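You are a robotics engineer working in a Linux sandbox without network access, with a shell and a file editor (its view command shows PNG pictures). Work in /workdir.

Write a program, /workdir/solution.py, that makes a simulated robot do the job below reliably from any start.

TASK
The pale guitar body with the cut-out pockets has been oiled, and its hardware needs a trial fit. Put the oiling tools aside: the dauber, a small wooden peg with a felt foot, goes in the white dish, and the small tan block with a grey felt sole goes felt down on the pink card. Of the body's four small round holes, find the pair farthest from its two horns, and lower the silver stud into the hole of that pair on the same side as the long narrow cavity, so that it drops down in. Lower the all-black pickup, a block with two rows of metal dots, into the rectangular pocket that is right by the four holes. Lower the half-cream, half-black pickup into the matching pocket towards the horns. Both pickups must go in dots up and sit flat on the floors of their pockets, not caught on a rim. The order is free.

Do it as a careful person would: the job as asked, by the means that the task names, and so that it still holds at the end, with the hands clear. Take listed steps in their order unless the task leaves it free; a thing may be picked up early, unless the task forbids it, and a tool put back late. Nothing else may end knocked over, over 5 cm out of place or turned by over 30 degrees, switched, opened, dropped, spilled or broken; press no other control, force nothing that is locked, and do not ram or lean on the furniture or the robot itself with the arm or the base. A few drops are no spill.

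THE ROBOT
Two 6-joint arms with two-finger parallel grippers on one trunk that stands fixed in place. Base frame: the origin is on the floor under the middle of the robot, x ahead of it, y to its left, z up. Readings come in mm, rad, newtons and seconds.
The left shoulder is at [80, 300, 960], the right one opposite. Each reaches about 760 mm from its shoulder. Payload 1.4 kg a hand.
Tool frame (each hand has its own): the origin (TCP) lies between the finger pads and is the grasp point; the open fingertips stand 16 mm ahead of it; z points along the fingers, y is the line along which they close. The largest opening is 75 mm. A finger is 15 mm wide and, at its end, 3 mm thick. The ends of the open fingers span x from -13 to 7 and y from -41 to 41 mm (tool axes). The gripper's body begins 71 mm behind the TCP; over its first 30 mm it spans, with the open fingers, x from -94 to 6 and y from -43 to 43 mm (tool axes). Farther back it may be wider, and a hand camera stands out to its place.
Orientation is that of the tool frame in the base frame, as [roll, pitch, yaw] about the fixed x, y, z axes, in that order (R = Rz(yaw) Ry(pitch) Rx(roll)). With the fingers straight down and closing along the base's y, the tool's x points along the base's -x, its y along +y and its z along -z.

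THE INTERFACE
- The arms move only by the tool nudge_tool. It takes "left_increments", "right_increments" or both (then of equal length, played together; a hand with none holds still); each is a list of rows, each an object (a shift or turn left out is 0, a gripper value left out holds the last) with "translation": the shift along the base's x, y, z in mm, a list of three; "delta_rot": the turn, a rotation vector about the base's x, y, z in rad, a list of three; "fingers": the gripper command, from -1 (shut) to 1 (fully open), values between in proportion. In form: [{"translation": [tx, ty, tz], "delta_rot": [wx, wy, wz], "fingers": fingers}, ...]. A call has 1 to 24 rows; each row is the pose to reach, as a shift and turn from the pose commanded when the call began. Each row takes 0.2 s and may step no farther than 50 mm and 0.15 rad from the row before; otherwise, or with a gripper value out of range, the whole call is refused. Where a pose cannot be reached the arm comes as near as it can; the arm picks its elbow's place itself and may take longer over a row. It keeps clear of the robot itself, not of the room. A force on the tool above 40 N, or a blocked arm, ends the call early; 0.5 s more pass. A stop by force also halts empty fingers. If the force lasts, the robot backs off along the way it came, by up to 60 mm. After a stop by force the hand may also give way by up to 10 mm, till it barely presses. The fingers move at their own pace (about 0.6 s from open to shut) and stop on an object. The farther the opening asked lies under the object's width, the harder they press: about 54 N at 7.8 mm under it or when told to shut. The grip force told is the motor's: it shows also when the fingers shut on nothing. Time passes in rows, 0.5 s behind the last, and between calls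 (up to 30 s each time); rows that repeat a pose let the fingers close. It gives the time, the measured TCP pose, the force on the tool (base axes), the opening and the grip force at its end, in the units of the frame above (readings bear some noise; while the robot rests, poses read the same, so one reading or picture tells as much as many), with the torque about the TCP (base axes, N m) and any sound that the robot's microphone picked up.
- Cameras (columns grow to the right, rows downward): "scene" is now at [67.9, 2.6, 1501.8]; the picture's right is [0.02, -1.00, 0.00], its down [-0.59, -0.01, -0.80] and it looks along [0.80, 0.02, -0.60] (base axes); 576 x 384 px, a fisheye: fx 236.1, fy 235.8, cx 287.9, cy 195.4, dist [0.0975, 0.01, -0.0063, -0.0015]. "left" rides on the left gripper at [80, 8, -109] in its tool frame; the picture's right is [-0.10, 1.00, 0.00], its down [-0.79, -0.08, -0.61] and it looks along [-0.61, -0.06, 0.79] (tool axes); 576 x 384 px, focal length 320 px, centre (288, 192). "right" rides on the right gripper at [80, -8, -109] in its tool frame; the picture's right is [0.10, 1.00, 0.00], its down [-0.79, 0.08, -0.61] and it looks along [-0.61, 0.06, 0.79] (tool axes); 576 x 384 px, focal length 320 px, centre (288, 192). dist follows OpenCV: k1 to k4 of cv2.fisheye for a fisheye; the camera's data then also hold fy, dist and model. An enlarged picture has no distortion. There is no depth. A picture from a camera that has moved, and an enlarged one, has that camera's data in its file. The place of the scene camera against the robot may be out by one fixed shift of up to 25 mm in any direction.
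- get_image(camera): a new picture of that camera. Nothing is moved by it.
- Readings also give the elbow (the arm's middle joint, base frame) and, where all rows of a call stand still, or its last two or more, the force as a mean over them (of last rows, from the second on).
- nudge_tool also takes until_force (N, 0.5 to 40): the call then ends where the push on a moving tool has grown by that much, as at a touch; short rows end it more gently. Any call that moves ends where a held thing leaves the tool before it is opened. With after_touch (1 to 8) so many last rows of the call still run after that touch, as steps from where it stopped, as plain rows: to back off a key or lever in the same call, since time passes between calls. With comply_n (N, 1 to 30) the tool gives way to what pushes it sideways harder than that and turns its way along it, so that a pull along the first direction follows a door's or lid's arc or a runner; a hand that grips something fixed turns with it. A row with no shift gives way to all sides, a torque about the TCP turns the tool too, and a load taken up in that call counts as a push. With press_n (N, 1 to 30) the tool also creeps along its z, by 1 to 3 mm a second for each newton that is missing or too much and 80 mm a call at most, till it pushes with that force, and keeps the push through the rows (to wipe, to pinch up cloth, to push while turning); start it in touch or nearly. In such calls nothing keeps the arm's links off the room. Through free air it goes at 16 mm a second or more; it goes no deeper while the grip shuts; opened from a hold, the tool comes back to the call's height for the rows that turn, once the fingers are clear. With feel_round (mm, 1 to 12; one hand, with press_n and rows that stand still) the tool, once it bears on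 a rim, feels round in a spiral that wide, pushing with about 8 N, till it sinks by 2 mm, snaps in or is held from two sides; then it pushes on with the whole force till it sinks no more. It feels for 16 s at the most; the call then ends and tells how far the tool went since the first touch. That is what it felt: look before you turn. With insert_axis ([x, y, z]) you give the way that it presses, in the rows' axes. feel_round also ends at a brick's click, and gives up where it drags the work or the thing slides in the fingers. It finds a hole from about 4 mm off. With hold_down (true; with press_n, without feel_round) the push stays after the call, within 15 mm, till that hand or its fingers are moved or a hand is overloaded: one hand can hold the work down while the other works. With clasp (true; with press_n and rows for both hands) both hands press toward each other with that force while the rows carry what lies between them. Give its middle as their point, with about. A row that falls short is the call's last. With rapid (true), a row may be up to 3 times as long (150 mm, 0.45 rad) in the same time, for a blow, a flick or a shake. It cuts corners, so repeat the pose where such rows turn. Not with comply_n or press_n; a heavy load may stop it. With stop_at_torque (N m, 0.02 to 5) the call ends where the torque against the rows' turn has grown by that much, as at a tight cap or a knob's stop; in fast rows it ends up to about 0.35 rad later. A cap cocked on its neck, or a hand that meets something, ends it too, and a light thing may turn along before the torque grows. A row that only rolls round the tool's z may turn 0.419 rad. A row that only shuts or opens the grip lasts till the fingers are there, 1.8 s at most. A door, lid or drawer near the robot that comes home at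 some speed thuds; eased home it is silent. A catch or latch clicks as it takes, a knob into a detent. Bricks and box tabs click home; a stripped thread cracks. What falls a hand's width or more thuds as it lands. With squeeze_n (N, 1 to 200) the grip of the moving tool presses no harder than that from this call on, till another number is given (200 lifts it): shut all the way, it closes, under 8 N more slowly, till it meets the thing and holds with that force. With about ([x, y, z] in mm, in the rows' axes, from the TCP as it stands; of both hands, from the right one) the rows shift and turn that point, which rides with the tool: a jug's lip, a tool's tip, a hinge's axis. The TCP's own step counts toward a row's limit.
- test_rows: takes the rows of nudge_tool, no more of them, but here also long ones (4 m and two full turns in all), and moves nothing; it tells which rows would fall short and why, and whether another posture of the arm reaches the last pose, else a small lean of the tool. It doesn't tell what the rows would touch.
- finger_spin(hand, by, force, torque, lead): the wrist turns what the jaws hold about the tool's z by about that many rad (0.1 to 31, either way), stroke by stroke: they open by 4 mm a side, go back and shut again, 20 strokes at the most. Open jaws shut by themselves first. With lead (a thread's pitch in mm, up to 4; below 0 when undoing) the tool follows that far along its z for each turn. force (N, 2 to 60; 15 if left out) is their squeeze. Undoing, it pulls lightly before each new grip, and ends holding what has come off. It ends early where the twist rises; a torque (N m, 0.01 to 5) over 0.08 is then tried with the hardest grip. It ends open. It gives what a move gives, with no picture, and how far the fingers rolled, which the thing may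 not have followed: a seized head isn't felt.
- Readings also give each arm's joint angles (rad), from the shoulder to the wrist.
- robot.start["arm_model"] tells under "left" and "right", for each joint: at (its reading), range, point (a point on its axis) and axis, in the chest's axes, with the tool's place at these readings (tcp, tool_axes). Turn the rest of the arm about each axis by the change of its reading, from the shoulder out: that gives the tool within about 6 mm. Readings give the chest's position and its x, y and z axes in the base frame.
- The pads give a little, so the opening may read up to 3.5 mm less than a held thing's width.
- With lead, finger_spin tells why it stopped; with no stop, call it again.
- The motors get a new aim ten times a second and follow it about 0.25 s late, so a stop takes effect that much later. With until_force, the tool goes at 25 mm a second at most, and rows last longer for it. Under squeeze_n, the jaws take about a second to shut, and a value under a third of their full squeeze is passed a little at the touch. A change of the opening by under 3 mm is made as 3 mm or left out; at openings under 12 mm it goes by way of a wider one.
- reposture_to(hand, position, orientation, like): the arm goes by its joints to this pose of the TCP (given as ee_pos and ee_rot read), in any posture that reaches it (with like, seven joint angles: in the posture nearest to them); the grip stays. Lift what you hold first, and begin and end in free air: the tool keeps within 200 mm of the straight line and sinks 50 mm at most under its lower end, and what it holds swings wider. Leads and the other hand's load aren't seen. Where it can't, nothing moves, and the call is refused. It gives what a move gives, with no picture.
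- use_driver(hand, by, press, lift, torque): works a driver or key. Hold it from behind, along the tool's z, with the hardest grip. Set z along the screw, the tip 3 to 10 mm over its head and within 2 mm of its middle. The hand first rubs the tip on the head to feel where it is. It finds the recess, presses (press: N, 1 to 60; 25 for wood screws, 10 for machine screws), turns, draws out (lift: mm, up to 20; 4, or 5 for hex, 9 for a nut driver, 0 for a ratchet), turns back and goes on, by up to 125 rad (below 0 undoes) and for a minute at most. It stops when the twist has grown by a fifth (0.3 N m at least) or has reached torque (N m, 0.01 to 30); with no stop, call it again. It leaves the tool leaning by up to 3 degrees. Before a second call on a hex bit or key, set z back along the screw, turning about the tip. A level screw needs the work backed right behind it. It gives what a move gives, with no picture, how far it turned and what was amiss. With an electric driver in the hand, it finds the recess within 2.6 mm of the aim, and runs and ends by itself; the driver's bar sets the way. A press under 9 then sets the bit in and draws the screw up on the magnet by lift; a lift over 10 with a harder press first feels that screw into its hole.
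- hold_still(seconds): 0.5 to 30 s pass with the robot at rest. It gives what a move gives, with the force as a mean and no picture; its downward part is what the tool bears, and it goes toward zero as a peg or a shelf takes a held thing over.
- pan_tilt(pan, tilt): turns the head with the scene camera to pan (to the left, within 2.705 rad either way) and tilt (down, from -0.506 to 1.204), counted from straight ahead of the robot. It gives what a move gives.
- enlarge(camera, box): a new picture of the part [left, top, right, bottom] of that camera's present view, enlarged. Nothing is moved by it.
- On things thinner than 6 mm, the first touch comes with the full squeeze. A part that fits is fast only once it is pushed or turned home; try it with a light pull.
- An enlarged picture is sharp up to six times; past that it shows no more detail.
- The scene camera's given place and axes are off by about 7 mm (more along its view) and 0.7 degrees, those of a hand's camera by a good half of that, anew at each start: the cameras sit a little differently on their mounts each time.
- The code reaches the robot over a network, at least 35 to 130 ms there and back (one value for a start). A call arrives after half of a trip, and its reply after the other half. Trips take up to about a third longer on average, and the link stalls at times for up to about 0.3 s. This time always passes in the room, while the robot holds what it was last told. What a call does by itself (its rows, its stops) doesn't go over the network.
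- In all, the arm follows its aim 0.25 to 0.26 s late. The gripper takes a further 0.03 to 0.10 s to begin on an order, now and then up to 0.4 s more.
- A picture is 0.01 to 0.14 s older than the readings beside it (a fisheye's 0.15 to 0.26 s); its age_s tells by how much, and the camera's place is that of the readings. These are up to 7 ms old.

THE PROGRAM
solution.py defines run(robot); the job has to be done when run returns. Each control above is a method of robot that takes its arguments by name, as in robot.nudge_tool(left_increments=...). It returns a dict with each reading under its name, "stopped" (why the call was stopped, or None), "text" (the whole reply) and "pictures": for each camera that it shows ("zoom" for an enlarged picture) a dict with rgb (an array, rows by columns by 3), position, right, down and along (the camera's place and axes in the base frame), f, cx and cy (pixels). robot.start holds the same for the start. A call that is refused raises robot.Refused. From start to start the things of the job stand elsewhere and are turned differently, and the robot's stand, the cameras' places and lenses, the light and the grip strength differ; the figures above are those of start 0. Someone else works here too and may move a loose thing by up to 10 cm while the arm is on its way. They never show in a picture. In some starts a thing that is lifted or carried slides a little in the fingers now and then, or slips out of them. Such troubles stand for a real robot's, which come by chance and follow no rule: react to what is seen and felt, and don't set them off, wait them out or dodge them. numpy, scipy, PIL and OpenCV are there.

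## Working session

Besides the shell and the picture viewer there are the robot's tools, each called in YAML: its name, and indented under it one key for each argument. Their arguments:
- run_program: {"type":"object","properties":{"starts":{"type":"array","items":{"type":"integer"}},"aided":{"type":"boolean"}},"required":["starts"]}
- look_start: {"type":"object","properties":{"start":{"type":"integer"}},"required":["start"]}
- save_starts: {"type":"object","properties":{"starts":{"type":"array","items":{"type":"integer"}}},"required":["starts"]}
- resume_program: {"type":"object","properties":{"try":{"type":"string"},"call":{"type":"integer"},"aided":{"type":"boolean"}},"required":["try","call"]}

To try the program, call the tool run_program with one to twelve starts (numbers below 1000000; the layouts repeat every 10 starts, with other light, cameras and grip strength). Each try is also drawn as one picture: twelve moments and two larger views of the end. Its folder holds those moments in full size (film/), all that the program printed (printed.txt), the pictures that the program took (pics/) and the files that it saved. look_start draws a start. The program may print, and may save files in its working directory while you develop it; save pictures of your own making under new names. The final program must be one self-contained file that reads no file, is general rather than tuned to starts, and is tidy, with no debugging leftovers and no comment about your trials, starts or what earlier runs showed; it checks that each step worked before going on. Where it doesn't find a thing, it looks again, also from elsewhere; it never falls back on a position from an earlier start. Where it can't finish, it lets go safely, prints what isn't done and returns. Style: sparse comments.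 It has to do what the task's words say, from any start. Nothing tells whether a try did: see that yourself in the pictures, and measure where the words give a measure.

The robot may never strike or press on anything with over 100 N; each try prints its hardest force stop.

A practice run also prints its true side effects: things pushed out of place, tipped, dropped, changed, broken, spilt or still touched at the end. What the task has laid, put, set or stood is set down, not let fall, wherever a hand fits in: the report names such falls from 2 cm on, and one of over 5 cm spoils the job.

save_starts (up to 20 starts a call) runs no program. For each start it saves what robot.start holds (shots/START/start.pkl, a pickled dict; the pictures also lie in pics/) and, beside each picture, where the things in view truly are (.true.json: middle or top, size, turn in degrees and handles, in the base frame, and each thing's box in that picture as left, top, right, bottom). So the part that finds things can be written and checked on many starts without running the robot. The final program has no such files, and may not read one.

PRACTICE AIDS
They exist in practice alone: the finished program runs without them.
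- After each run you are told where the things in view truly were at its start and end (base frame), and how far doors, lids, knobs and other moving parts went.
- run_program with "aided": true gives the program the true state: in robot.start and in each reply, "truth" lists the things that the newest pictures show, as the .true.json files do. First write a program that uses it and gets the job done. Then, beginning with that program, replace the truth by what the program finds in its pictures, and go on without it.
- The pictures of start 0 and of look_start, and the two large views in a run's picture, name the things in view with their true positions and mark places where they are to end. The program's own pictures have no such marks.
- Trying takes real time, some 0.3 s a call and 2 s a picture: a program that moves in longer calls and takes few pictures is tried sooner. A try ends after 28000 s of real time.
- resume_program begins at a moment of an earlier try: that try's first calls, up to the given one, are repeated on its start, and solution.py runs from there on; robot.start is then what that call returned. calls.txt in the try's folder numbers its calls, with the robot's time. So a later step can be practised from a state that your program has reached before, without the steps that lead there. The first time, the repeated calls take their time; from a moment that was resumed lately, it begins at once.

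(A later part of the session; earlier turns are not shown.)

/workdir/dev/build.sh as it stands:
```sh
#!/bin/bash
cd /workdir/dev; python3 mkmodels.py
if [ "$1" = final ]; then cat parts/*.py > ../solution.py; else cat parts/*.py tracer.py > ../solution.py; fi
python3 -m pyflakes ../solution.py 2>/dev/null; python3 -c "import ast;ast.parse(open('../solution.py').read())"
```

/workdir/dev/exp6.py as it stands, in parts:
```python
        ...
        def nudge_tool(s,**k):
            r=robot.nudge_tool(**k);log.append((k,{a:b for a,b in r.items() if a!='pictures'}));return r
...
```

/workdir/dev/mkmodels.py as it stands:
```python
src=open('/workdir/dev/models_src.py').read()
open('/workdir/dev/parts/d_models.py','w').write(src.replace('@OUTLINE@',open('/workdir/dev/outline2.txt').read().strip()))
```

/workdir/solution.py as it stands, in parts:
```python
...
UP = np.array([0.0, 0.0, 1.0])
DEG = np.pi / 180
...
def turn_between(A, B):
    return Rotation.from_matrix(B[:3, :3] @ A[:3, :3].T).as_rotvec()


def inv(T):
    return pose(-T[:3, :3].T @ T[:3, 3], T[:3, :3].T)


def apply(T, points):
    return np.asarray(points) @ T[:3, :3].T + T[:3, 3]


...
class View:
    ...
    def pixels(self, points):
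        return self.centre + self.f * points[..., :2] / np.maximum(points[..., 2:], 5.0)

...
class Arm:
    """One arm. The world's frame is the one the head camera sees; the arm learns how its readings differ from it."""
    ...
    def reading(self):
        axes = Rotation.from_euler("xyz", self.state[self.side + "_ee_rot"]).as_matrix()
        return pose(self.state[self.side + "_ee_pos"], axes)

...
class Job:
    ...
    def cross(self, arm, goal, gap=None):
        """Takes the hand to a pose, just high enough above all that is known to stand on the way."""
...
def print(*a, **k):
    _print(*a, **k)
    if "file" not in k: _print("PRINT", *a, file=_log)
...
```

```bash
cd /workdir/dev; cat parts/a_geom.py parts/c_vision.py; cat models_src.py; cat tracer.py lib.py exp7.py
```

```text
"""Trial fit of guitar hardware: clears away the oiling tools, then seats a stud and two pickups."""
import itertools
from collections import namedtuple

import cv2
import numpy as np
from scipy.linalg import block_diag
from scipy.spatial.transform import Rotation

UP = np.array([0.0, 0.0, 1.0])
DEG = np.pi / 180


class Failed(Exception):
    pass


# ---------------------------------------------------------------- geometry (mm, rad, 4 x 4 poses)

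def pose(at=(0, 0, 0), rot=None):
    T = np.eye(4)
    T[:3, 3] = at
    if rot is not None:
        T[:3, :3] = turn(rot) if np.ndim(rot) == 1 else rot
    return T


def turn(vector):
    return cv2.Rodrigues(np.asarray(vector, float))[0]


def turn_between(A, B):
    return Rotation.from_matrix(B[:3, :3] @ A[:3, :3].T).as_rotvec()


def inv(T):
    return pose(-T[:3, :3].T @ T[:3, 3], T[:3, :3].T)


def apply(T, points):
    return np.asarray(points) @ T[:3, :3].T + T[:3, 3]


def nudged(T, twist):
    """T shifted by twist[:3] and turned about its own origin by twist[3:], both in the outer axes."""
    return pose(T[:3, 3] + twist[:3], turn(twist[3:]) @ T[:3, :3])


def twist_between(A, B):
    return np.r_[B[:3, 3] - A[:3, 3], turn_between(A, B)]


def raised(T, height):
    return pose(T[:3, 3] + height * UP, T[:3, :3])


def unit(v):
    return v / np.maximum(np.linalg.norm(v, axis=-1, keepdims=True), 1e-9)


def wrap(angle):
    return (angle + np.pi) % (2 * np.pi) - np.pi


def bearing(v):
    return np.arctan2(v[1], v[0])


def lean_of(T):
    return np.arccos(np.clip(T[2, 2], -1, 1))


def spread(*sigmas):
    return np.diag(np.square(np.hstack(sigmas)))


def hand_axes(heading, tilt):
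    """Tool axes with a level closing line and the fingers tilted from straight down towards the heading."""
    z = np.array([np.sin(tilt) * np.cos(heading), np.sin(tilt) * np.sin(heading), -np.cos(tilt)])
    y = np.array([-np.sin(heading), np.cos(heading), 0.0])
    return np.c_[np.cross(y, z), y, z]


def ring(radius, z, centre=(0, 0), count=24):
    a = np.arange(count) * 2 * np.pi / count
    return np.c_[centre[0] + radius * np.cos(a), centre[1] + radius * np.sin(a), np.full(count, z)]


def lathe(*profile):
    return np.vstack([ring(radius, z) for radius, z in profile])


def rounded(length, width, radius, z, y=0.0):
    a = np.linspace(0, np.pi / 2, 5)
    corner = np.c_[length / 2 - radius * (1 - np.cos(a)), width / 2 - radius * (1 - np.sin(a))]
    half = np.vstack([corner, corner[::-1] * [-1, 1]])
    return np.c_[np.vstack([half, -half]) + [0, y], np.full(20, z)]


def slab(length, width, radius, low, high, y=0.0):
    return np.vstack([rounded(length, width, radius, z, y) for z in (low, high)])


def box(xs, ys, zs):
    return np.array(list(itertools.product(xs, ys, zs)), float)


def along(line, step):
    """Evenly spaced points of a polyline, with its direction at each."""
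    run = np.r_[0, np.cumsum(np.linalg.norm(np.diff(line, axis=0), axis=1))]
    count = max(int(run[-1] / step), 1)
    s = (np.arange(count) + 0.5) * run[-1] / count
    i = np.clip(np.searchsorted(run, s) - 1, 0, len(line) - 2)
    direction = unit(line[i + 1] - line[i])
    return line[i] + direction * (s - run[i])[:, None], direction


def closed(line):
    return np.vstack([line, line[:1]])


def widened(image, radius):
    size = 2 * int(round(radius)) + 1
    return cv2.dilate(image, cv2.getStructuringElement(cv2.MORPH_ELLIPSE, (size, size)))


# ---------------------------------------------------------------- pictures and edge fitting

class View:
    """One pinhole picture, prepared for edge search."""

    def __init__(self, picture):
        self.rgb = np.ascontiguousarray(picture["rgb"], np.uint8)
        self.f = float(picture["f"])
        self.centre = np.array([picture["cx"], picture["cy"]]) - 0.5
        self.size = np.array(self.rgb.shape[1::-1])
        u, _, v = np.linalg.svd(np.array([picture["right"], picture["down"], picture["along"]]).T)
        self.told = pose(picture["position"], u @ v)
        lab = cv2.cvtColor(self.rgb.astype(np.float32) / 255, cv2.COLOR_RGB2Lab)
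        self.lab = np.dstack([cv2.GaussianBlur(lab[..., 0], (0, 0), 0.8), cv2.GaussianBlur(lab[..., 1:], (0, 0), 1.3)])
        self.hidden = np.zeros(self.rgb.shape[:2], np.uint8)

    def pixels(self, points):
        return self.centre + self.f * points[..., :2] / np.maximum(points[..., 2:], 5.0)

    def rays(self, pixels):
        pixels = np.atleast_2d(pixels)
        return np.c_[(pixels - self.centre) / self.f, np.ones(len(pixels))]

    def inside(self, pixels, margin=4):
        return ((pixels >= margin) & (pixels < self.size - 1 - margin)).all(-1)

    def sample(self, image, pixels):
        pixels = pixels.astype(np.float32)
        return cv2.remap(image, pixels[..., 0], pixels[..., 1], cv2.INTER_LINEAR, borderMode=cv2.BORDER_REPLICATE)

    def cover(self, solids, margin=3):
        """Mask of convex solids given in the camera's frame."""
        mask = np.zeros(self.rgb.shape[:2], np.uint8)
        for solid in solids:
            solid = solid[solid[:, 2] > 10]
            if len(solid) > 2:
                corners = np.clip(self.pixels(solid), -9999, 9999).round().astype(np.int32)
                cv2.fillConvexPoly(mask, cv2.convexHull(corners), 1)
        return cv2.dilate(mask, np.ones((2 * margin + 1,) * 2, np.uint8))


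class Edges:
    """Edge points of a model in one view; the outside lies to the left of each direction in the picture.

    A point's shade is the Lab change expected on the way out, or zero where any change will do.
    """

    def __init__(self, view, T, points, directions, shades, hidden=None):
        seen = apply(T, points)
        pixels = view.pixels(seen)
        keep = view.inside(pixels) & (seen[:, 2] > 20)
        at = pixels[keep].round().astype(int)
        free = view.hidden[at[:, 1], at[:, 0]] == 0
        keep[keep] = free if hidden is None else free & (hidden[at[:, 1], at[:, 0]] == 0)
        self.view, self.points, self.shades, self.pixels = view, points[keep], shades[keep], pixels[keep]
        ahead = unit(view.pixels(apply(T, self.points + 0.05 * directions[keep])) - self.pixels)
        self.normals = np.c_[ahead[:, 1], -ahead[:, 0]]

    def motions(self, T):
        """How each point's pixel moves with a twist of the model in the camera's axes."""
        seen = apply(T, self.points)
        shift = np.zeros((len(seen), 2, 3))
        shift[:, 0, 0] = shift[:, 1, 1] = 1
        shift[:, :, 2] = -seen[:, :2] / seen[:, 2:]
        shift *= self.view.f / seen[:, 2, None, None]
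        return np.dstack([shift, np.cross((seen - T[:3, 3])[:, None], shift)])

    def strength(self, change):
        expected = np.einsum("n...c,nc->n...", change, self.shades)
        free = ~self.shades.any(1)
        expected[free] = np.linalg.norm(change[free] * [1, 1.5, 1.5], axis=-1)
        return expected

    def search(self, reach):
        """Distance along each normal to the likeliest edge, and that edge's contrast."""
        steps = np.arange(-reach - 1, reach + 1.01, 0.5)
        line = self.pixels[:, None] + self.normals[:, None] * steps[:, None]
        side = self.normals[:, None, ::-1] * [1, -1]
        profile = sum(self.view.sample(self.view.lab, line + k * side) for k in (-1.2, 0, 1.2)) / 3
        slope, steps = self.strength(profile[:, 2:] - profile[:, :-2]), steps[2:-2]
        before, here, after = slope[:, :-2], slope[:, 1:-1], slope[:, 2:]
        merit = np.where((here > before) & (here >= after), np.clip(here, 0, 10), 0)
        merit = merit * np.exp(-0.5 * (steps / reach) ** 2)
        best = np.arange(len(merit)), merit.argmax(1)
        a, b, c = before[best], here[best], after[best]
        offset = np.clip(0.25 * (a - c) / np.minimum(a - 2 * b + c, -1e-6), -0.5, 0.5)
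        return steps[best[1]] + offset, np.where(merit[best] > 0, b, 0)

    def best_shift(self, reach, step):
        """The picture shift that lays these edges best on the picture's own."""
        if len(self.points) < 8:
            return np.zeros(2)
        smooth = cv2.GaussianBlur(self.view.lab, (0, 0), 0.6 * step)
        grid = np.arange(-(reach // step), reach // step + 1) * step
        shifts = np.array(list(itertools.product(grid, grid)), float)
        spots = self.pixels[:, None] + shifts
        across = 0.5 * step * self.normals[:, None]
        change = self.view.sample(smooth, spots + across) - self.view.sample(smooth, spots - across)
        across = across[..., ::-1] * [1, -1]
        lengthwise = self.view.sample(smooth, spots + across) - self.view.sample(smooth, spots - across)
        slope = self.strength(change)
        merit = slope / (np.abs(slope) + 2 * np.linalg.norm(lengthwise, axis=-1) + 1.5)
        merit = (merit * self.view.inside(spots) * (self.view.sample(self.view.hidden, spots) == 0)).mean(0)
        return shifts[merit.argmax()]


Fit = namedtuple("Fit", "x cov share hits")


def fit(views, model, place, prior, reaches, shift=None, start=None):
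    """Finds the parameters x, with the prior N(0, prior), that lay a model's edges on pictures of one camera.

    place(x) is the model's pose in the camera's frame; shift = (reach, step) first slides it over the first picture.
    """
    x = np.zeros(len(prior)) if start is None else np.array(start, float)
    known = np.linalg.inv(prior)
    T = place(x)
    twists = np.array([twist_between(T, place(x + d)) / d.sum() for d in np.diag(1e-3 * np.sqrt(np.diag(prior)))]).T
    if shift:
        edges = model(views[0], T)
        goal = edges.pixels + edges.best_shift(*shift)
        for _ in range(3 if len(goal) else 0):
            T = place(x)
            J = edges.motions(T).reshape(-1, 6) @ twists
            miss = (goal - views[0].pixels(apply(T, edges.points))).ravel()
            weight = 2.0 / len(goal)
            x = x + np.linalg.solve(known + weight * J.T @ J, weight * J.T @ miss - known @ x)
    for least in reaches:
        T = place(x)
        A, b, hits, count = known.copy(), -known @ x, 0, 0
        for view in views:
            edges = model(view, T)
            if len(edges.points) < 3:
                continue
            scale = view.f / apply(T, edges.points)[:, 2]
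            reach = max(least, round(0.7 * np.median(scale)))
            miss, contrast = edges.search(reach)
            J = np.einsum("nij,ni->nj", edges.motions(T), edges.normals) @ twists
            trust = (contrast > 0.8) * np.minimum(contrast / 4, 1) / (1 + (3 * miss / reach) ** 2) ** 2
            # Neighbouring points share their errors, so many of them count no more than a few dozen.
            weight = trust / (0.15 * reach ** 2) * min(1, 60 / len(miss))
            A += J.T @ (J * weight[:, None])
            b += J.T @ (weight * miss)
            hits += int(((contrast > 1.2) & (np.abs(miss) < np.maximum(1.3, 0.5 * scale))).sum())
            count += len(miss)
        x = x + np.linalg.solve(A, b)
    return Fit(x, np.linalg.inv(A), hits / max(count, 1), hits)


class Shape:
    """A thing as convex solids, each with the shade of its outline, and marks that show from above."""

    def __init__(self, solids, marks=()):
        self.solids = [solid for solid, _ in solids]
        self.shades = [shade for _, shade in solids]
        self.marks = marks
        self.points = np.vstack(self.solids)

    def outline(self, view, T):
        hulls = []
        for solid in self.solids:
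            pixels = view.pixels(apply(T, solid)).astype(np.float32)
            order = cv2.convexHull(pixels, clockwise=False, returnPoints=False)[:, 0]
            hulls.append((solid[order], pixels[order]))
        spacing = max(0.5, 3.0 * T[2, 3] / view.f)
        found = []
        for k, ((corners, _), shade) in enumerate(zip(hulls, self.shades)):
            if shade is None:
                continue
            points, directions = along(closed(corners), spacing)
            pixels = view.pixels(apply(T, points))
            keep = np.ones(len(points), bool)
            for _, other in hulls[:k] + hulls[k + 1:]:
                sides = unit(np.roll(other, -1, 0) - other)
                offset = pixels[:, None] - other
                keep &= (sides[:, 0] * offset[..., 1] - sides[:, 1] * offset[..., 0]).min(1) < 0.3
            found.append((points[keep], directions[keep], np.tile(shade, (keep.sum(), 1))))
        eye = inv(T)[:3, 3]
        for line, shade in self.marks:
            if unit(eye - line[0])[2] > 0.25:
                points, directions = along(closed(line[::-1]), spacing)
                found.append((points, directions, np.tile(shade, (len(points), 1))))
        return [np.vstack(column).astype(float) for column in zip(*found)]


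# ---------------------------------------------------------------- the things of the job, each in its own frame

BENCH, TOP, FLOOR = 900.0, 942.0, 924.0  # heights of the bench, the guitar's top and its pickup pockets' floors
DISH_HEIGHT = 36.3
ANY, LIGHTER, DARKER = (0, 0, 0), (1, 0, 0), (-1, 0, 0)

# Edge of the guitar's top face in tenths of a millimetre; the horns point along -y, the long cavity lies at -x.
CONTOUR = np.array([pair.split(",") for pair in """
@OUTLINE@
""".split()], float) / 10
HOLES = np.array([[-47.0, 85.6], [34.4, 87.3], [-42.6, 41.5], [31.1, 49.3]])
HOLE_RADIUS = 4.9

# Seen edges of one finger in the tool's frame, with y counted outward from its pad.
FINGER = np.array([[5.99, 25.02, -53.7], [5.78, 7.59, -11.8], [5.62, 2.79, 15.63], [5.27, 0, 15.07], [-5.99, 0, 15.0],
                   [-26.58, 0.24, -9.74]])


def guitar_edges(step):
    rims = [closed(ring(HOLE_RADIUS, 0, hole)[::-1]) for hole in HOLES]
    lines = [along(closed(np.c_[CONTOUR, np.zeros(len(CONTOUR))]), step)] + [along(rim, step / 2) for rim in rims]
    points, directions = (np.vstack(column) for column in zip(*lines))
    return points, -directions, np.tile(DARKER, (len(points), 1)).astype(float)


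GUITAR_EDGES = guitar_edges(3.0)
BRIDGE_POCKET = pose((-5.4, 1.3, FLOOR - TOP), 0.5 * DEG * UP)
NECK_POCKET = pose((-4.2, -97.2, FLOOR - TOP), 0.4 * DEG * UP)
STUD_HOLE = pose((-47.0, 84.0, 916 - TOP))


def guitar_relief():
    """Heights over the guitar's own frame, a millimetre to the cell, with its origin at cell (250, 250)."""
    top = cv2.fillPoly(np.zeros((500, 500), np.uint8), [(CONTOUR[:, ::-1] + 250).round().astype(np.int32)], 1)
    body = cv2.morphologyEx(top, cv2.MORPH_CLOSE, cv2.getStructuringElement(cv2.MORPH_ELLIPSE, (61, 61)))
    relief = np.where(body, 911.0, BENCH)
    relief[208:284, 230:274] = relief[210:285, 131:174] = FLOOR
    relief[219:274, 72:162] = 911.0
    return np.where(top, TOP, relief).astype(np.float32)


RELIEF = guitar_relief()

# Tints against the bench's colour (logarithms of green, red over green, blue over green) and their spreads.
TINTS = {"orange": ((-0.6, 0.21, -0.46), (0.5, 0.09, 0.11)), "tan": ((-0.05, 0.08, -0.22), (0.25, 0.05, 0.07)),
         "white": ((-0.15, -0.09, 0.06), (0.25, 0.035, 0.035)), "pink": ((-0.08, 0.2, 0.24), (0.4, 0.12, 0.08)),
         "black": ((-1.0, -0.11, 0.11), (0.6, 0.05, 0.05)), "cream": ((0.2, -0.08, -0.04), (0.25, 0.07, 0.045)),
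         "chrome": ((-0.5, -0.09, 0.06), (0.7, 0.045, 0.045)), "steel": ((-0.5, -0.01, -0.01), (0.22, 0.06, 0.06))}
WOOD = (0.3, -0.3, -0.9)


class Thing:
    """period: the turn about its upright after which it looks the same (0 if round). probes: (points, tint, weight).

    grips: (heading in its own frame, width, distance short of its middle), taken at grip_height.
    """

    def __init__(self, name, shape, probes, period, foot, grips=(), grip_height=0.0):
        self.name, self.shape, self.probes, self.period, self.foot = name, shape, probes, period, foot
        self.grips, self.grip_height = grips, grip_height
        self.T = None


def pickup(name, half):
    dots = [(ring(2.4, 18.4, (9.93 * i, y), 10), ANY) for i in np.arange(6) - 2.5 for y in (-8.65, 8.65)]
    bobbins = [(slab(65.7, 16.7, 8.35, 15.8, 18.4, y), shade)
               for y, shade in ((-8.7, LIGHTER), (8.7, LIGHTER if half == "black" else ANY))]
    rows = [box((-27, -10, 10, 27), (4 * side, 13 * side), [18.4]) for side in (-1, 1)]
    probes = [(rows[0], "black", 0.5), (rows[1], half, 0.5), (rows[1], "cream" if half == "black" else "black", -0.7),
              (rounded(96, 66, 25, 18.4)[::2], "black", -1.3)]
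    return Thing(name, Shape([(slab(66, 33.5, 6.8, 1.6, 15.8), LIGHTER)] + bobbins, dots), probes,
                 np.pi if half == "black" else 2 * np.pi, 12, ((0, 34, 0), (0, 34, 14), (np.pi / 2, 66, 0)), 19.5)


def make_things():
    stud = Shape([(lathe((3.9, 0), (4.55, 1), (4.55, 24.9)), ANY), (lathe((3.2, 24.9), (3.2, 31.8)), ANY),
                  (lathe((6.45, 31.8), (6.45, 34.6), (3.7, 36.5)), ANY)])
    dauber = Shape([(lathe((13, 0), (13, 10)), ANY), (lathe((13, 10), (13, 17.7), (11.4, 20.5), (7.7, 25.7)), WOOD),
                    (lathe((7, 25.7), (8.95, 59.8), (5.2, 63.8)), WOOD)])
    block = Shape([(slab(60, 40, 1.5, 0, 6), ANY),
                   (np.vstack([slab(52.5, 31.5, 0.5, 6, 32), slab(59.2, 38.2, 3.2, 10, 28)]), WOOD)])
    dish = Shape([(lathe((26.4, 0), (36, 31)), ANY), (lathe((37.9, 31), (37.9, DISH_HEIGHT)), None)],
                 [(ring(37.4, DISH_HEIGHT, count=48), (-0.8, 0.3, 0.5))])
    card = Shape([(slab(127, 76, 0.5, 0.5, 1.8), (0, -0.8, 0.6))])
    return (
        Thing("dauber", dauber, [(box([0], [0], (22, 32, 42, 52, 62)), "orange", 1),
                                 (box([0], (-18, 18), (40, 60)), "orange", -1)], 0, 0, ((0, 17.5, 0),), 53),
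        Thing("felt block", block, [(box((-22, 0, 22), (-12, 12), [32]), "tan", 1),
                                    (np.vstack([box((-38, 38), (-12, 12), [32]), box([0], (-28, 28), [32])]), "tan", -1)],
              np.pi, 12, ((0, 39, 0), (np.pi / 2, 59, 0)), 23),
        pickup("cream and black pickup", "cream"),
        pickup("black pickup", "black"),
        Thing("stud", stud, [(box([0], [0], (4, 9, 14, 19)), "steel", 0.5), (ring(3, 36, count=4), "chrome", 0.5),
                             (box([0], (-10, 10), (10, 20)), "steel", -0.4), (ring(11, 36, count=6), "chrome", -0.5)],
              0, 0, ((0, 13, 0),), 33.2),
        Thing("white dish", dish, [(np.vstack([ring(12, 36, count=4), ring(27, 36, count=8)]), "white", 1),
                                   (ring(50, 36, count=8), "white", -1)], 0, 12),
        Thing("pink card", card, [(box((-55, 0, 55), (-30, 30), [2]), "pink", 1),
                                  (box((-75, 0, 75), (-50, 50), [2]), "pink", -1)], np.pi, 12))


# ======== development trace (not part of the final program)
import functools, pickle as _pk, time as _time, traceback as _tb
np.set_printoptions(precision=1, suppress=True, linewidth=200)
_log = open("trace.txt", "w", buffering=1)
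_n = [0]
_rec = []
def _say(*a):
    print(*a, file=_log)
_fit = fit
def fit(views, model, place, prior, reaches, shift=None, start=None):
    r = _fit(views, model, place, prior, reaches, shift, start)
    _last[:] = [views, model, place(r.x), r, place(np.zeros(len(r.x)))]
    if _best[0] is None or r.hits > _best[0][3].hits: _best[0] = list(_last)
    return r
_last = []; _best = [None]
def _shot(tag):
    if _best[0] is None: return ""
    views, model, T, r, T0 = _best[0]
    ims = []
    for v in views[:2]:
        im = v.rgb[..., ::-1].copy()
        for TT, c in ((T0, (255, 128, 0)), (T, (0, 0, 255))):
            e = model(v, TT)
            for u in e.pixels[::1 if TT is T else 3]: cv2.circle(im, (int(u[0] * 16), int(u[1] * 16)), 9, c, -1, cv2.LINE_AA, 4)
        ims.append(im)
    _n[0] += 1
    if tag != "inspect" or r.share < 0.8: cv2.imwrite("fit_%03d_%s.jpg" % (_n[0], tag), np.hstack(ims), [1, 88])
    d = twist_between(T0, T)
    return "#%d share %.2f hits %d moved(cam) %s %s" % (_n[0], r.share, r.hits, d[:3], d[3:] / DEG)
def _pack(v):
    if isinstance(v, View): return ("view", cv2.imencode(".png", v.rgb)[1].tobytes(), v.f, v.centre, v.told, cv2.imencode(".png", v.hidden)[1].tobytes())
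    if isinstance(v, Thing): return ("thing", v.name)
    if isinstance(v, Arm): return ("arm", v.side, {k: _pack(getattr(v, k)) for k in ("told_mount", "mount", "error", "cov", "last_look", "play", "held", "hold", "first_hold", "lens")}, {k: x for k, x in v.state.items() if k != "pictures"})
    if isinstance(v, list): return [_pack(x) for x in v]
    return v
def _snap(name, w, a, k):
    _pk.dump(dict(name=name, guitar=w.guitar, eye_error=w.eye_error, things={t.name: t.T for t in w.things}, args=[_pack(x) for x in a], kw=k), open("snap_%03d.pkl" % (_n[0] + 1), "wb"))
def _wrap(cls, name, after):
    f = getattr(cls, name)
    @functools.wraps(f)
    def g(self, *a, **k):
        if name.startswith(("sight_", "inspect", "survey")): _best[0] = None
        out = err = None
        if name.startswith("sight_"): _snap(name, self, a, k)
        try:
            out = f(self, *a, **k); return out
        except Exception as e:
            err = e; raise
        finally:
            try: after(self, a, k, out, err)
            except Exception: _say("trace error", _tb.format_exc())
    setattr(cls, name, g)
_W = [None]
def _rel(T):
    T = inv(_W[0].guitar) @ T
    return "%s yaw %.1f lean %.1f" % (T[:3, 3], bearing(T[:, 0]) / DEG, lean_of(T) / DEG)
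def _tool(arm, T=None):
    T = inv(_W[0].guitar) @ (arm.tool if T is None else T)
    return "%s head %.1f tilt %.1f roll %.1f" % (T[:3, 3], bearing(T[:, 1]) / DEG - 90, np.arccos(-T[2, 2]) / DEG, np.arcsin(T[2, 1]) / DEG)
_wrap(World, "survey", lambda s, a, k, o, e: (_W.__setitem__(0, s), _say("survey", _shot("survey"), s.guitar[:3, 3] if s.guitar is not None else None, e or "")))
_wrap(World, "inspect", lambda s, a, k, o, e: _say("inspect", a[0].name, _shot("inspect"), _rel(o[0]) if o else e))
_wrap(World, "sight_guitar", lambda s, a, k, o, e: (_say("  guitar", o, _shot("guitar"), "tool", _tool(a[0])), _rec.append((a[0].side, o, a[0].last_look, a[0].corrected(a[0].last_look), _best[0][3].hits if _best[0] else 0)), _pk.dump(_rec, open("looks.pkl", "wb"))))
_wrap(World, "sight_thing", lambda s, a, k, o, e: _say("  thing", a[1].name, _shot("thing"), _rel(a[1].T), o, e or ""))
_wrap(World, "sight_held", lambda s, a, k, o, e: _say("  held", _shot("held"), _rel(a[0].tool @ a[0].hold), "pad in thing", apply(inv(a[0].hold), PAD), e or ""))
_wrap(World, "calibrate", lambda s, a, k, o, e: _say("calibrated", a[0].side, twist_between(a[0].told_mount, a[0].mount)[:3], a[0].error[:3], a[0].error[11:14], a[0].error[14:17] / DEG, e or ""))
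_wrap(Arm, "send", lambda s, a, k, o, e: _say("    send", s.side[0], len(a[0]), "t", s.state["time_s"], "miss", twist_between(a[0][-1], s.reading)[:3], "gap", s.gap, "F", s.state[s.side + "_contact_force"], "room %.2f" % s.posture(s.reading)[1], _tool(s) if _W[0] else "", s.state["stopped"] or "", [l for l in s.state["text"].split("\n") if "sound" in l or "short" in l or "reach" in l] or ""))
_wrap(Job, "choose", lambda s, a, k, o, e: _say("choose", a[0].name, e or (o[0].arm.side, "%.1f %.1f" % (o[0].cost, o[1].cost), _tool(o[0].arm, o[0].tool), _tool(o[0].arm, o[1].tool), o[2] is not None and _rel(o[2]))))
for _name in ("take", "put", "put_back", "insert", "set_down"):
    _wrap(Job, _name, lambda s, a, k, o, e, _name=_name: _say(_name, e or "ok"))
_wrap(World, "sight_seated", lambda s, a, k, o, e: _say("seated", a[1].name, _shot("seated"), a[1].T is not None and _rel(a[1].T)))
def _look(s, a, k, o, e):
    arm, goal = a
    if arm.held is None or e: return
    T = arm.tool @ arm.hold; eye = (arm.tool @ arm.mount)[:3, 3]
    r = unit((T[:3, 3] - eye) * [1, 1, 0]); m = twist_between(goal, T)
    _say("LOOK", arm.held.name[:6], "along %.2f across %.2f over %.2f" % (m[:3] @ r, m[:3] @ np.cross(UP, r), m[2]), "rot", m[3:] / DEG, "elev %.0f" % (np.arcsin(unit(eye - T[:3, 3])[2]) / DEG), "slide", twist_between(pose(PAD), arm.hold @ inv(arm.first_hold) @ pose(PAD)) / [1, 1, 1, DEG, DEG, DEG])
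_wrap(Job, "look", _look)
_print = print
def print(*a, **k):
    _print(*a, **k)
    if "file" not in k: _print("PRINT", *a, file=_log)
import glob,sys,pickle
sys.path.insert(0,'/workdir/dev')
for f in sorted(glob.glob('/workdir/dev/parts/*.py')): exec(compile(open(f).read(),f,'exec'))
from mont import mont
np.set_printoptions(precision=2,suppress=True,linewidth=200)
def draw(view,edges,im=None,colour=(0,0,255),n=0):
    im=view.rgb[...,::-1].copy() if im is None else im
    for u,nn in zip(edges.pixels,edges.normals):
        cv2.circle(im,tuple((u*16).astype(int)),10,colour,-1,cv2.LINE_AA,4)
        if n: cv2.line(im,tuple((u*16).astype(int)),tuple(((u+n*nn)*16).astype(int)),colour,1,cv2.LINE_AA,4)
    return im
import json,os
from PIL import Image
def load(path):
    p=json.load(open(path[:-4]+'.json'));p['rgb']=np.array(Image.open(path).convert('RGB'));return p
def zooms(run): return [load(f) for f in sorted(glob.glob(f'/workdir/runs/{run}/pics/*_zoom.png'))]
TRUTH=pickle.load(open('/workdir/dev/truth.pkl','rb'))

def _view(v):
    _,png,f,c,told,hid=v
    view=View(dict(rgb=cv2.imdecode(np.frombuffer(png,np.uint8),1),f=f,cx=c[0]+.5,cy=c[1]+.5,position=told[:3,3],right=told[:3,0],down=told[:3,1],along=told[:3,2]))
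    view.hidden=cv2.imdecode(np.frombuffer(hid,np.uint8),0);return view
def snap(path):
    d=pickle.load(open(path,'rb'));w=World(None);w.guitar,w.eye_error=d['guitar'],d['eye_error']
    T={t.name:t for t in w.things}
    for n,x in d['things'].items(): T[n].T=x
    def un(v):
        if isinstance(v,list): return [un(x) for x in v]
        if isinstance(v,tuple) and v and isinstance(v[0],str):
            if v[0]=='view': return _view(v)
            if v[0]=='thing': return T[v[1]]
            if v[0]=='arm':
                a=Arm.__new__(Arm);a.side=v[1];a.sign=1 if v[1]=='left' else -1;a.shoulder=np.array([60.,300*a.sign,960]);a.state=v[3];a.play=0.;a.slack=np.zeros(6)
                for k,x in v[2].items(): setattr(a,k,un(x))
                return a
        return v
    return d['name'],w,un(d['args']),d['kw']
LAST=[]
_fit0=fit
def fit(views, model, place, prior, reaches, shift=None, start=None):
    r=_fit0(views, model, place, prior, reaches, shift, start);LAST[:]=[views,model,place(r.x),r,place(np.zeros(len(r.x)))];return r
def overlay(k=0,scale=1,crop=None):
    views,model,T,r,T0=LAST;v=views[k];e=model(v,T)
    im=cv2.resize(v.rgb[...,::-1],None,fx=scale,fy=scale,interpolation=cv2.INTER_CUBIC)
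    if len(e.points)>2:
        sc=v.f/apply(T,e.points)[:,2];miss,con=e.search(max(2,round(.7*np.median(sc))))
        ok=(con>1.2)&(np.abs(miss)<np.maximum(1.3,.5*sc))
        for u,o in zip(e.pixels,ok): cv2.circle(im,tuple((((u+.5)*scale-.5)*16).astype(int)),14,(0,200,0) if o else (0,0,255),-1,cv2.LINE_AA,4)
    if crop:
        lo=np.maximum((e.pixels.min(0)-15)*scale,0).astype(int);hi=((e.pixels.max(0)+15)*scale).astype(int);im=im[lo[1]:hi[1],lo[0]:hi[0]]
    return im
def run(robot):
    job=Job(robot);world=job.world
    for arm in job.arms:
        arm.travel(pose(arm.reading[:3, 3] + [-15, 0, 110], arm.reading[:3, :3]));arm.park()
    thing=job.stud
    for _ in range(3):
        world.review(job.seats)
        pick,place,spot=job.choose(thing);arm=pick.arm
        if not arm.calibrated: world.calibrate(arm)
        try: job.take(thing,pick);break
        except Failed: arm.move(arm.above(arm.tool,60));arm.park()
    goal=job.goal(thing);goal=goal@pose(rot=wrap(bearing((place.tool @ arm.hold)[:, 0]) - bearing(goal[:, 0]))*UP)
    mouth=raised(goal,26)
    job.cross(arm,arm.above(mouth@inv(arm.hold),18))
    for k in range(5):
        t=arm.state['time_s']
        try: job.insert(arm,goal,13);ok=True
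        except Failed as e: ok=str(e)
        print(k,ok,'%.0f s'%(arm.state['time_s']-t))
        if k==4: break
        arm.settle(raised(arm.tool,TOP+10-(arm.tool@arm.hold)[2,3]),6,3,5*DEG)
        arm.move(arm.above(mouth@inv(arm.hold),35));arm.move(arm.above(mouth@inv(arm.hold),18))
    job.let_go(arm,goal);world.sight_seated(arm,thing,.35);print(job.in_place(thing))
    arm.move(arm.above(arm.tool,50));arm.park();world.review(job.seats);print(job.in_place(thing))
```

```bash
cd /workdir; ls; ls runs 2>/dev/null | tail -20; find . -name obs.png
```

```text
dev
m.png
m0.png
m1.png
m2.png
pics
runs
shots
solution.py
start0
016_start21
016_start23
017_start21
017_start22
017_start25
017_start27
018_start21
018_start27
019_start22
019_start23
019_start27
020_start23
020_start27
021_start23
021_start27
022_start21
022_start23
023_start21
023_start23
024_start21
./runs/024_start21/obs.png
```

View /workdir/runs/024_start21/obs.png

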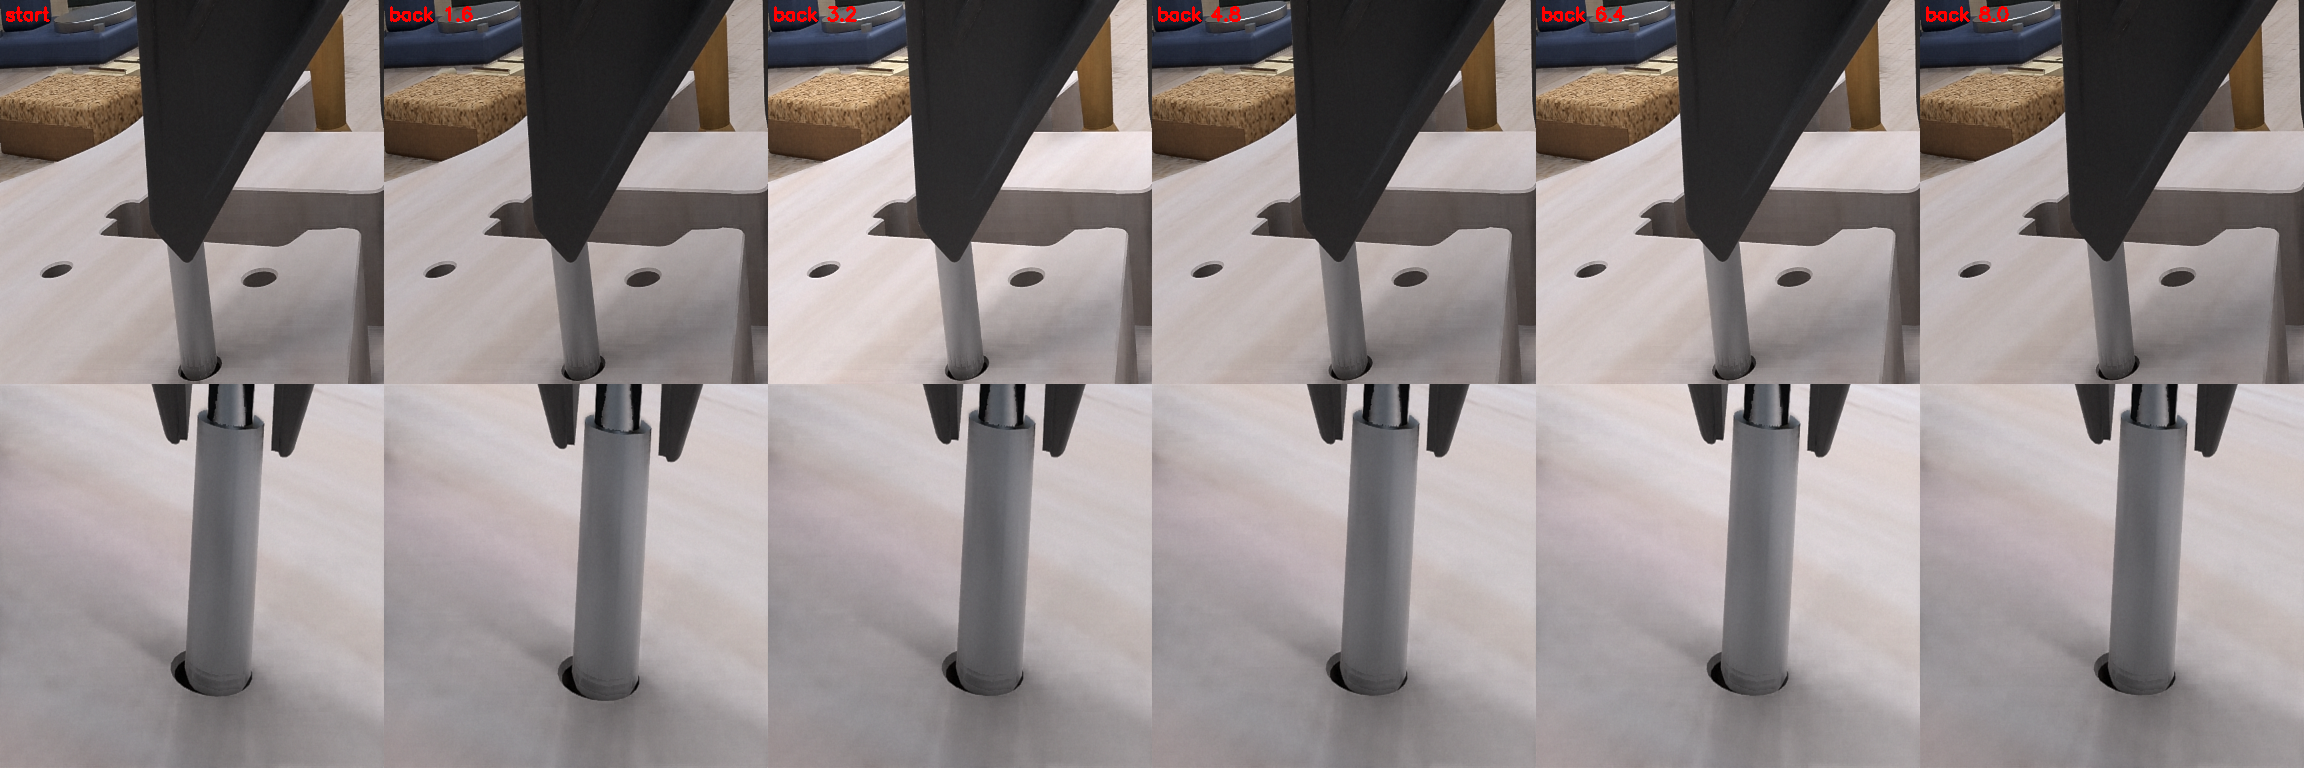

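```bash
cd /workdir; cat runs/024_start21/printed.txt; sed -n 40,56p runs/023_start21/calls.txt | cut -c1-200; grep -n "LOOK" runs/023_start21/trace.txt | head -20
```

```text
[-0.7 -0.5 -0. ] along -0.23 across -0.33 z -0.20 [3.9, 2.2, 4.7]
[-0.7 -0.5 -0. ] along -0.23 across -0.33 z -0.30 [4.1, 2.2, 4.1]
[-0.7 -0.5 -0. ] along -0.34 across -0.13 z -0.20 [3.0, 2.0, 4.4]
[-0.7 -0.5 -0. ] along -0.45 across -0.29 z -0.20 [3.2, 2.4, 4.3]
[-0.7 -0.5 -0. ] along -0.56 across -0.10 z -0.20 [4.0, 2.2, 4.8]
[-0.7 -0.5 -0. ] along -0.73 across -0.34 z -0.10 [4.7, 2.5, 4.1]
[-0.7 -0.5 -0. ] along -0.73 across -0.34 z -0.10 [3.6, 2.4, 4.6]
[-0.7 -0.5 -0. ] along -0.84 across -0.15 z -0.10 [4.5, 3.6, 3.6]
[-0.7 -0.5 -0. ] along -1.03 across -0.25 z -0.10 [4.8, 2.1, 3.3]
[-0.7 -0.5 -0. ] along -1.31 across -0.30 z 0.00 [4.7, 3.3, 3.8]
40 51.1 s get_image
41 51.1 s enlarge
42 52.8 s nudge_tool
43 52.8 s get_image
44 52.9 s enlarge
45 54.5 s nudge_tool
46 54.6 s get_image
47 54.6 s enlarge
48 56.3 s nudge_tool
49 56.4 s get_image
50 56.4 s enlarge
51 58.1 s nudge_tool
52 58.2 s get_image
53 58.3 s enlarge
54 60.2 s nudge_tool
55 61.6 s nudge_tool
56 62.9 s nudge_tool
34:LOOK stud along -9.13 across -3.58 over 13.60 rot [-1.6  1.   0. ] elev 26 slide [ 0.2 -0.2 -0.6  0.1  0.8 -0.1]
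38:LOOK stud along -1.88 across -1.99 over 11.44 rot [-0.1  0.1 -0.1] elev 24 slide [ 0.2 -0.2 -0.5  0.1  0.6 -0.1]
42:LOOK stud along -0.96 across -0.75 over 5.73 rot [ 0.2 -0.2 -0.2] elev 24 slide [ 0.4 -0.2 -1.   0.1  0.6 -0.1]
46:LOOK stud along 0.33 across -0.68 over 3.78 rot [ 0.5 -0.6 -0.2] elev 24 slide [ 0.2 -0.2 -0.3  0.1  0.2 -0.1]
50:LOOK stud along 0.08 across 0.06 over 3.54 rot [ 0.5 -0.4  0. ] elev 24 slide [ 0.2 -0.2 -0.3  0.1  0.4 -0.1]
54:LOOK stud along 1.06 across 0.56 over -0.30 rot [ 0.3 -0.5  0.1] elev 23 slide [ 0.2 -0.2 -0.6  0.1  0.7 -0.1]
58:LOOK stud along 1.71 across 0.92 over -0.71 rot [ 0.9 -0.8 -0. ] elev 23 slide [ 1.1 -0.3 -1.  -0.1  0.8  0. ]
64:LOOK stud along 0.83 across 1.36 over 8.04 rot [ 0.7 -0.6 -0. ] elev 23 slide [ 1.1 -0.3 -1.4 -0.1  0.8  0. ]
68:LOOK stud along -1.37 across 1.18 over 0.11 rot [ 0.4 -0.   0. ] elev 23 slide [ 1.2 -0.3 -1.3 -0.1  1.4  0. ]
72:LOOK stud along -0.92 across 0.09 over 3.07 rot [ 0.6 -0.3  0. ] elev 23 slide [ 1.1 -0.3 -1.5 -0.1  1.1  0. ]
76:LOOK stud along 0.93 across -0.11 over 0.19 rot [ 1.1 -0.8  0. ] elev 23 slide [ 1.2 -0.3 -1.5 -0.1  1.1  0. ]
80:LOOK stud along 1.35 across 0.47 over -0.33 rot [ 1.3 -0.8  0.2] elev 22 slide [ 1.4 -0.3 -1.8 -0.1  1.3  0.1]
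86:LOOK stud along 3.25 across 0.12 over 9.49 rot [ 1.7 -1.3  0.2] elev 22 slide [ 1.1 -0.3 -1.3 -0.1  0.8  0.1]
90:LOOK stud along 2.15 across -0.34 over 6.62 rot [ 0.1 -0.1  0. ] elev 23 slide [ 1.1 -0.3 -1.6 -0.1  1.3  0.1]
94:LOOK stud along 3.26 across 0.09 over 0.54 rot [ 0.3 -0.5  0. ] elev 24 slide [ 1.  -0.2 -0.8 -0.1  0.8  0. ]
98:LOOK stud along 0.85 across 0.45 over 0.09 rot [-0.1 -0.1  0. ] elev 24 slide [ 1.  -0.2 -0.9 -0.1  1.   0. ]
102:LOOK stud along 1.72 across 0.36 over -0.67 rot [-0.1 -0.4  0.1] elev 24 slide [ 1.  -0.2 -0.9 -0.1  1.1  0. ]
106:LOOK stud along 1.54 across 0.34 over -0.75 rot [-0.  -0.4  0.1] elev 24 slide [ 1.  -0.2 -1.  -0.1  1.1  0. ]
111:LOOK stud along 0.09 across 1.05 over 7.25 rot [ 0.  -0.2  0.4] elev 24 slide [ 1.1 -0.3 -1.5 -0.1  1.   0.1]
115:LOOK stud along 1.05 across 0.16 over 7.30 rot [-0.1 -0.2  0.3] elev 23 slide [ 1.1 -0.3 -1.6 -0.1  1.4  0.1]
```

```bash
cd /workdir/dev; cat > exp9.py <<'EOF'
def run(robot):
    st={'pictures':{k:robot.get_image(camera=k)['pictures'][k] for k in ('left','right')}}
    robot.start.update(st)
    Rr=Arm(robot,'right')
    tip=Rr.reading[:3,3]+[4,3,-36]
    own=apply(inv(Rr.reading),tip)
    ims=[]
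    def shot(tag):
        arm,half=Rr,24
        u=arm.lens.pixels(apply(inv(arm.told_mount),own))+[0,0]
        p=robot.enlarge(camera=arm.side,box=[int(v) for v in np.r_[u-half,u+half]])['pictures']['zoom']
        im=cv2.resize(p['rgb'][::-1,::-1,::-1],(300,300)).copy()
        cv2.putText(im,tag,(5,20),0,.6,(0,0,255),2);ims.append(im)
    out=np.array([np.cos(35*DEG),np.sin(35*DEG),0]);side=np.cross(UP,out);B=np.array([out,side,UP])
    T0=Rr.reading;q0=np.array(Rr.state['right_joint angles']);cmd=np.zeros(3)
    def go(v,pic=True):
        d=(np.array(v,float)-cmd)@B;cmd[:]=v
        Rr.state=robot.nudge_tool(right_increments=[{'translation':(d*min(k,3)/3).tolist()} for k in (1,2,3,4,5)])
        s=Rr.state
        with np.printoptions(precision=2):
            print(v,'tip',B@(apply(Rr.reading,own)-tip),'rot',B@turn_between(T0,Rr.reading)/DEG,'F',B@s['right_contact_force'],'M',B@s['right_moment'],'dq',((np.array(s['right_joint angles'])-q0)*1000).round().astype(int))
        if pic: shot(str(v))
    shot('start')
    for v in ([0,4,0],[0,8,0],[0,12,0],[0,0,0],[0,-4,0],[0,-8,0],[0,-12,0],[0,0,0],[-8,0,0],[-16,0,0],[0,0,0],[6,0,0],[0,0,0],[-5,0,-8],[-10,0,-16],[-15,0,-24],[0,0,0]): go(v)
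    cv2.imwrite('obs.png',np.vstack([np.hstack(ims[i:i+6]) for i in (0,6,12)]))
EOF
./build.sh final; cat exp9.py >> ../solution.py
```

```text
(no output)
```

resume_program:
  try: "023_start21"
  call: 51

```text
start 21: the program ran to its end; ended at 86 s after 37 calls; force stops 0; side effects: stud is still touched; picture: runs/025_start21/film.png
truly, at the start (base frame, mm): lower tailpiece hole top [522.0, 28.0, 916.0], turned -15.0 degrees; felt oil dauber middle [564.0, -163.0, 943.0], turned -90.0 degrees; felt waxing block middle [530.0, 140.0, 958.0], turned -90.0 degrees; build card middle [460.0, 447.0, 901.0], turned 138.0 degrees; black pickup middle [567.0, 328.0, 910.0], turned -121.0 degrees; bridge pickup pocket top [563.0, -55.0, 924.0], turned -90.0 degrees; cream striped pickup middle [460.0, -270.0, 910.0], turned -90.0 degrees; neck pickup pocket top [564.0, -153.0, 924.0], turned -90.0 degrees; tool drawer middle [600.0, 370.0, 740.0], slid to 0.0 (shut 0.0, open 360.0); hardware drawer middle [600.0, -410.0, 740.0], slid to 0.0 (shut 0.0, open 360.0); guitar body middle [569.0, -56.0, 921.0], turned -90.0 degrees; drilled stud holder middle [705.0, -400.0, 911.0], turned -108.0 degrees; clamp drawer middle [600.0, -20.0, 740.0], slid to 0.0 (shut 0.0, open 360.0)
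truly, at the end (base frame, mm): bridge stud middle [523.0, 28.0, 956.0], turned -63.0 degrees; lower tailpiece hole top [522.0, 28.0, 916.0], turned -15.0 degrees; felt waxing block middle [530.0, 140.0, 958.0], turned -90.0 degrees; build card middle [460.0, 447.0, 901.0], turned 138.0 degrees; black pickup middle [567.0, 328.0, 910.0], turned -121.0 degrees; bridge pickup pocket top [563.0, -55.0, 924.0], turned -90.0 degrees; cream striped pickup middle [460.0, -270.0, 910.0], turned -90.0 degrees; guitar body middle [569.0, -56.0, 921.0], turned -90.0 degrees; clamp drawer middle [600.0, -20.0, 740.0], slid to 0.0 (shut 0.0, open 360.0); wax tin lid middle [792.0, -92.0, 920.0], turned -62.0 degrees; black pickup bobbin middle [880.0, 130.0, 906.0], turned -55.0 degrees; rough heel block middle [887.0, -72.0, 917.0], turned 70.0 degrees; rough maple caul middle [867.0, -180.0, 911.0], turned 115.0 degrees; winder switch middle [924.0, -12.0, 930.0], turned to -14.0 degrees (shut -14.0, open 14.0); counter zero key middle [930.0, 21.0, 928.0], slid to -0.0 (shut 0.0, open 2.0); sanding block middle [808.0, -267.0, 915.0], turned -10.0 degrees
truly, parts that move: tool drawer slides from 0 (shut) to 360 (open) mm: 0 at the start, 0 to 0 on the way, 0 at the end; hardware drawer slides from 0 (shut) to 360 (open) mm: 0 at the start, 0 to 0 on the way, 0 at the end; clamp drawer slides from 0 (shut) to 360 (open) mm: 0 at the start, 0 to 0 on the way, 0 at the end; winder switch turns from -14 (shut) to 14 (open) degrees: -14 at the start, -14 to -14 on the way, -14 at the end; counter zero key slides from 0 (shut) to 2 (open) mm: -0 at the start, -0 to -0 on the way, -0 at the end
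[0, 4, 0] tip [-0.13  0.38 -0.2 ] rot [-0.47  0.01 -0.22] F [ 1.6  -1.73  3.6 ] M [0.04 0.14 0.06] dq [ 5  0  0  2 -1 12  2]
[0, 8, 0] tip [-0.08  0.62 -0.39] rot [-0.85 -0.09 -0.53] F [ 0.18 -1.84  3.2 ] M [-0.01  0.11  0.04] dq [ 8  0  0  0 -1 23  2]
[0, 12, 0] tip [1.17e-03 1.18e+00 1.21e-01] rot [-1.39 -0.15 -0.94] F [ 0.23 -2.11  2.5 ] M [-0.    0.09  0.05] dq [15  0  0  0 -1 38  4]
[0, 0, 0] tip [-0.15 -2.1  -0.39] rot [-0.89 -0.04 -0.8 ] F [2.98 0.6  3.1 ] M [-0.05  0.17 -0.07] dq [ 5 -2  0  4 -3 24  2]
[0, -4, 0] tip [-0.11 -2.99 -0.49] rot [-0.42 -0.1  -0.46] F [1.75 1.1  3.5 ] M [-0.01  0.16 -0.08] dq [-2 -2  0  4 -3 10  0]
[0, -8, 0] tip [-0.05 -3.53 -0.7 ] rot [ 0.12 -0.04  0.01] F [1.83 1.04 3.1 ] M [-0.01  0.14 -0.03] dq [-7 -2  0  6 -5 -5 -1]
[0, -12, 0] tip [ 0.19 -4.37 -1.19] rot [ 0.52 -0.12  0.26] F [4.15 2.1  4.1 ] M [ 0.02  0.12 -0.02] dq [-14  -4   0   7  -7 -19  -5]
[0, 0, 0] tip [ 0.21 -0.56 -0.98] rot [-0.02 -0.18  0.07] F [1.56 0.13 3.  ] M [0.03 0.08 0.07] dq [-2 -2  0  7 -7 -2  0]
[-8, 0, 0] tip [-0.38 -0.27 -0.87] rot [-0.08 -1.39  0.03] F [ 6.2  -0.56  2.8 ] M [ 0.01 -0.02  0.04] dq [  1 -26   0  58 -55   3   0]
[-16, 0, 0] tip [-0.89 -0.04 -0.41] rot [-0.11 -2.84 -0.07] F [ 6.55 -0.07  1.1 ] M [ 0.04 -0.1   0.06] dq [   1  -52    0  112 -108    5    0]
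[0, 0, 0] tip [-0.23 -0.78 -1.54] rot [-0.23 -0.72 -0.17] F [-6.02 -0.06 -0.9 ] M [ 0.02 -0.11  0.05] dq [  1 -14   0  33 -29   5   0]
[6, 0, 0] tip [ 0.21 -0.68 -1.84] rot [-0.29  0.49 -0.14] F [-8.69 -1.6   0.6 ] M [ 0.02 -0.04  0.06] dq [  0  10   0 -15  16   5   0]
[0, 0, 0] tip [ 0.13 -0.41 -1.61] rot [-0.24  0.09 -0.02] F [3.53 0.34 5.  ] M [-0.01  0.09  0.07] dq [ 1  2  0  2 -1  5  0]
[-5, 0, -8] tip [-0.05 -0.16 -2.26] rot [-0.18 -1.52 -0.1 ] F [ 3.71 -0.28  5.7 ] M [0.07 0.01 0.08] dq [  1 -26   0  65 -64   5   0]
[-10, 0, -16] tip [-0.41 -0.31 -2.82] rot [-0.12 -2.72 -0.07] F [3.69 0.22 6.5 ] M [0.03 0.1  0.06] dq [   1  -47    0  114 -113    7    0]
[-15, 0, -24] tip [-0.72 -0.17 -3.54] rot [-0.1  -4.22 -0.14] F [ 3.27 -0.21  5.5 ] M [0.01 0.04 0.02] dq [   1  -73    0  173 -174    7    0]
[0, 0, 0] tip [-0.13 -0.54 -3.35] rot [-0.25 -0.6  -0.11] F [-6.27 -1.11 -1.5 ] M [-1.70e-05 -1.22e-01  5.00e-02] dq [  1 -12   0  37 -36   5   0]
```

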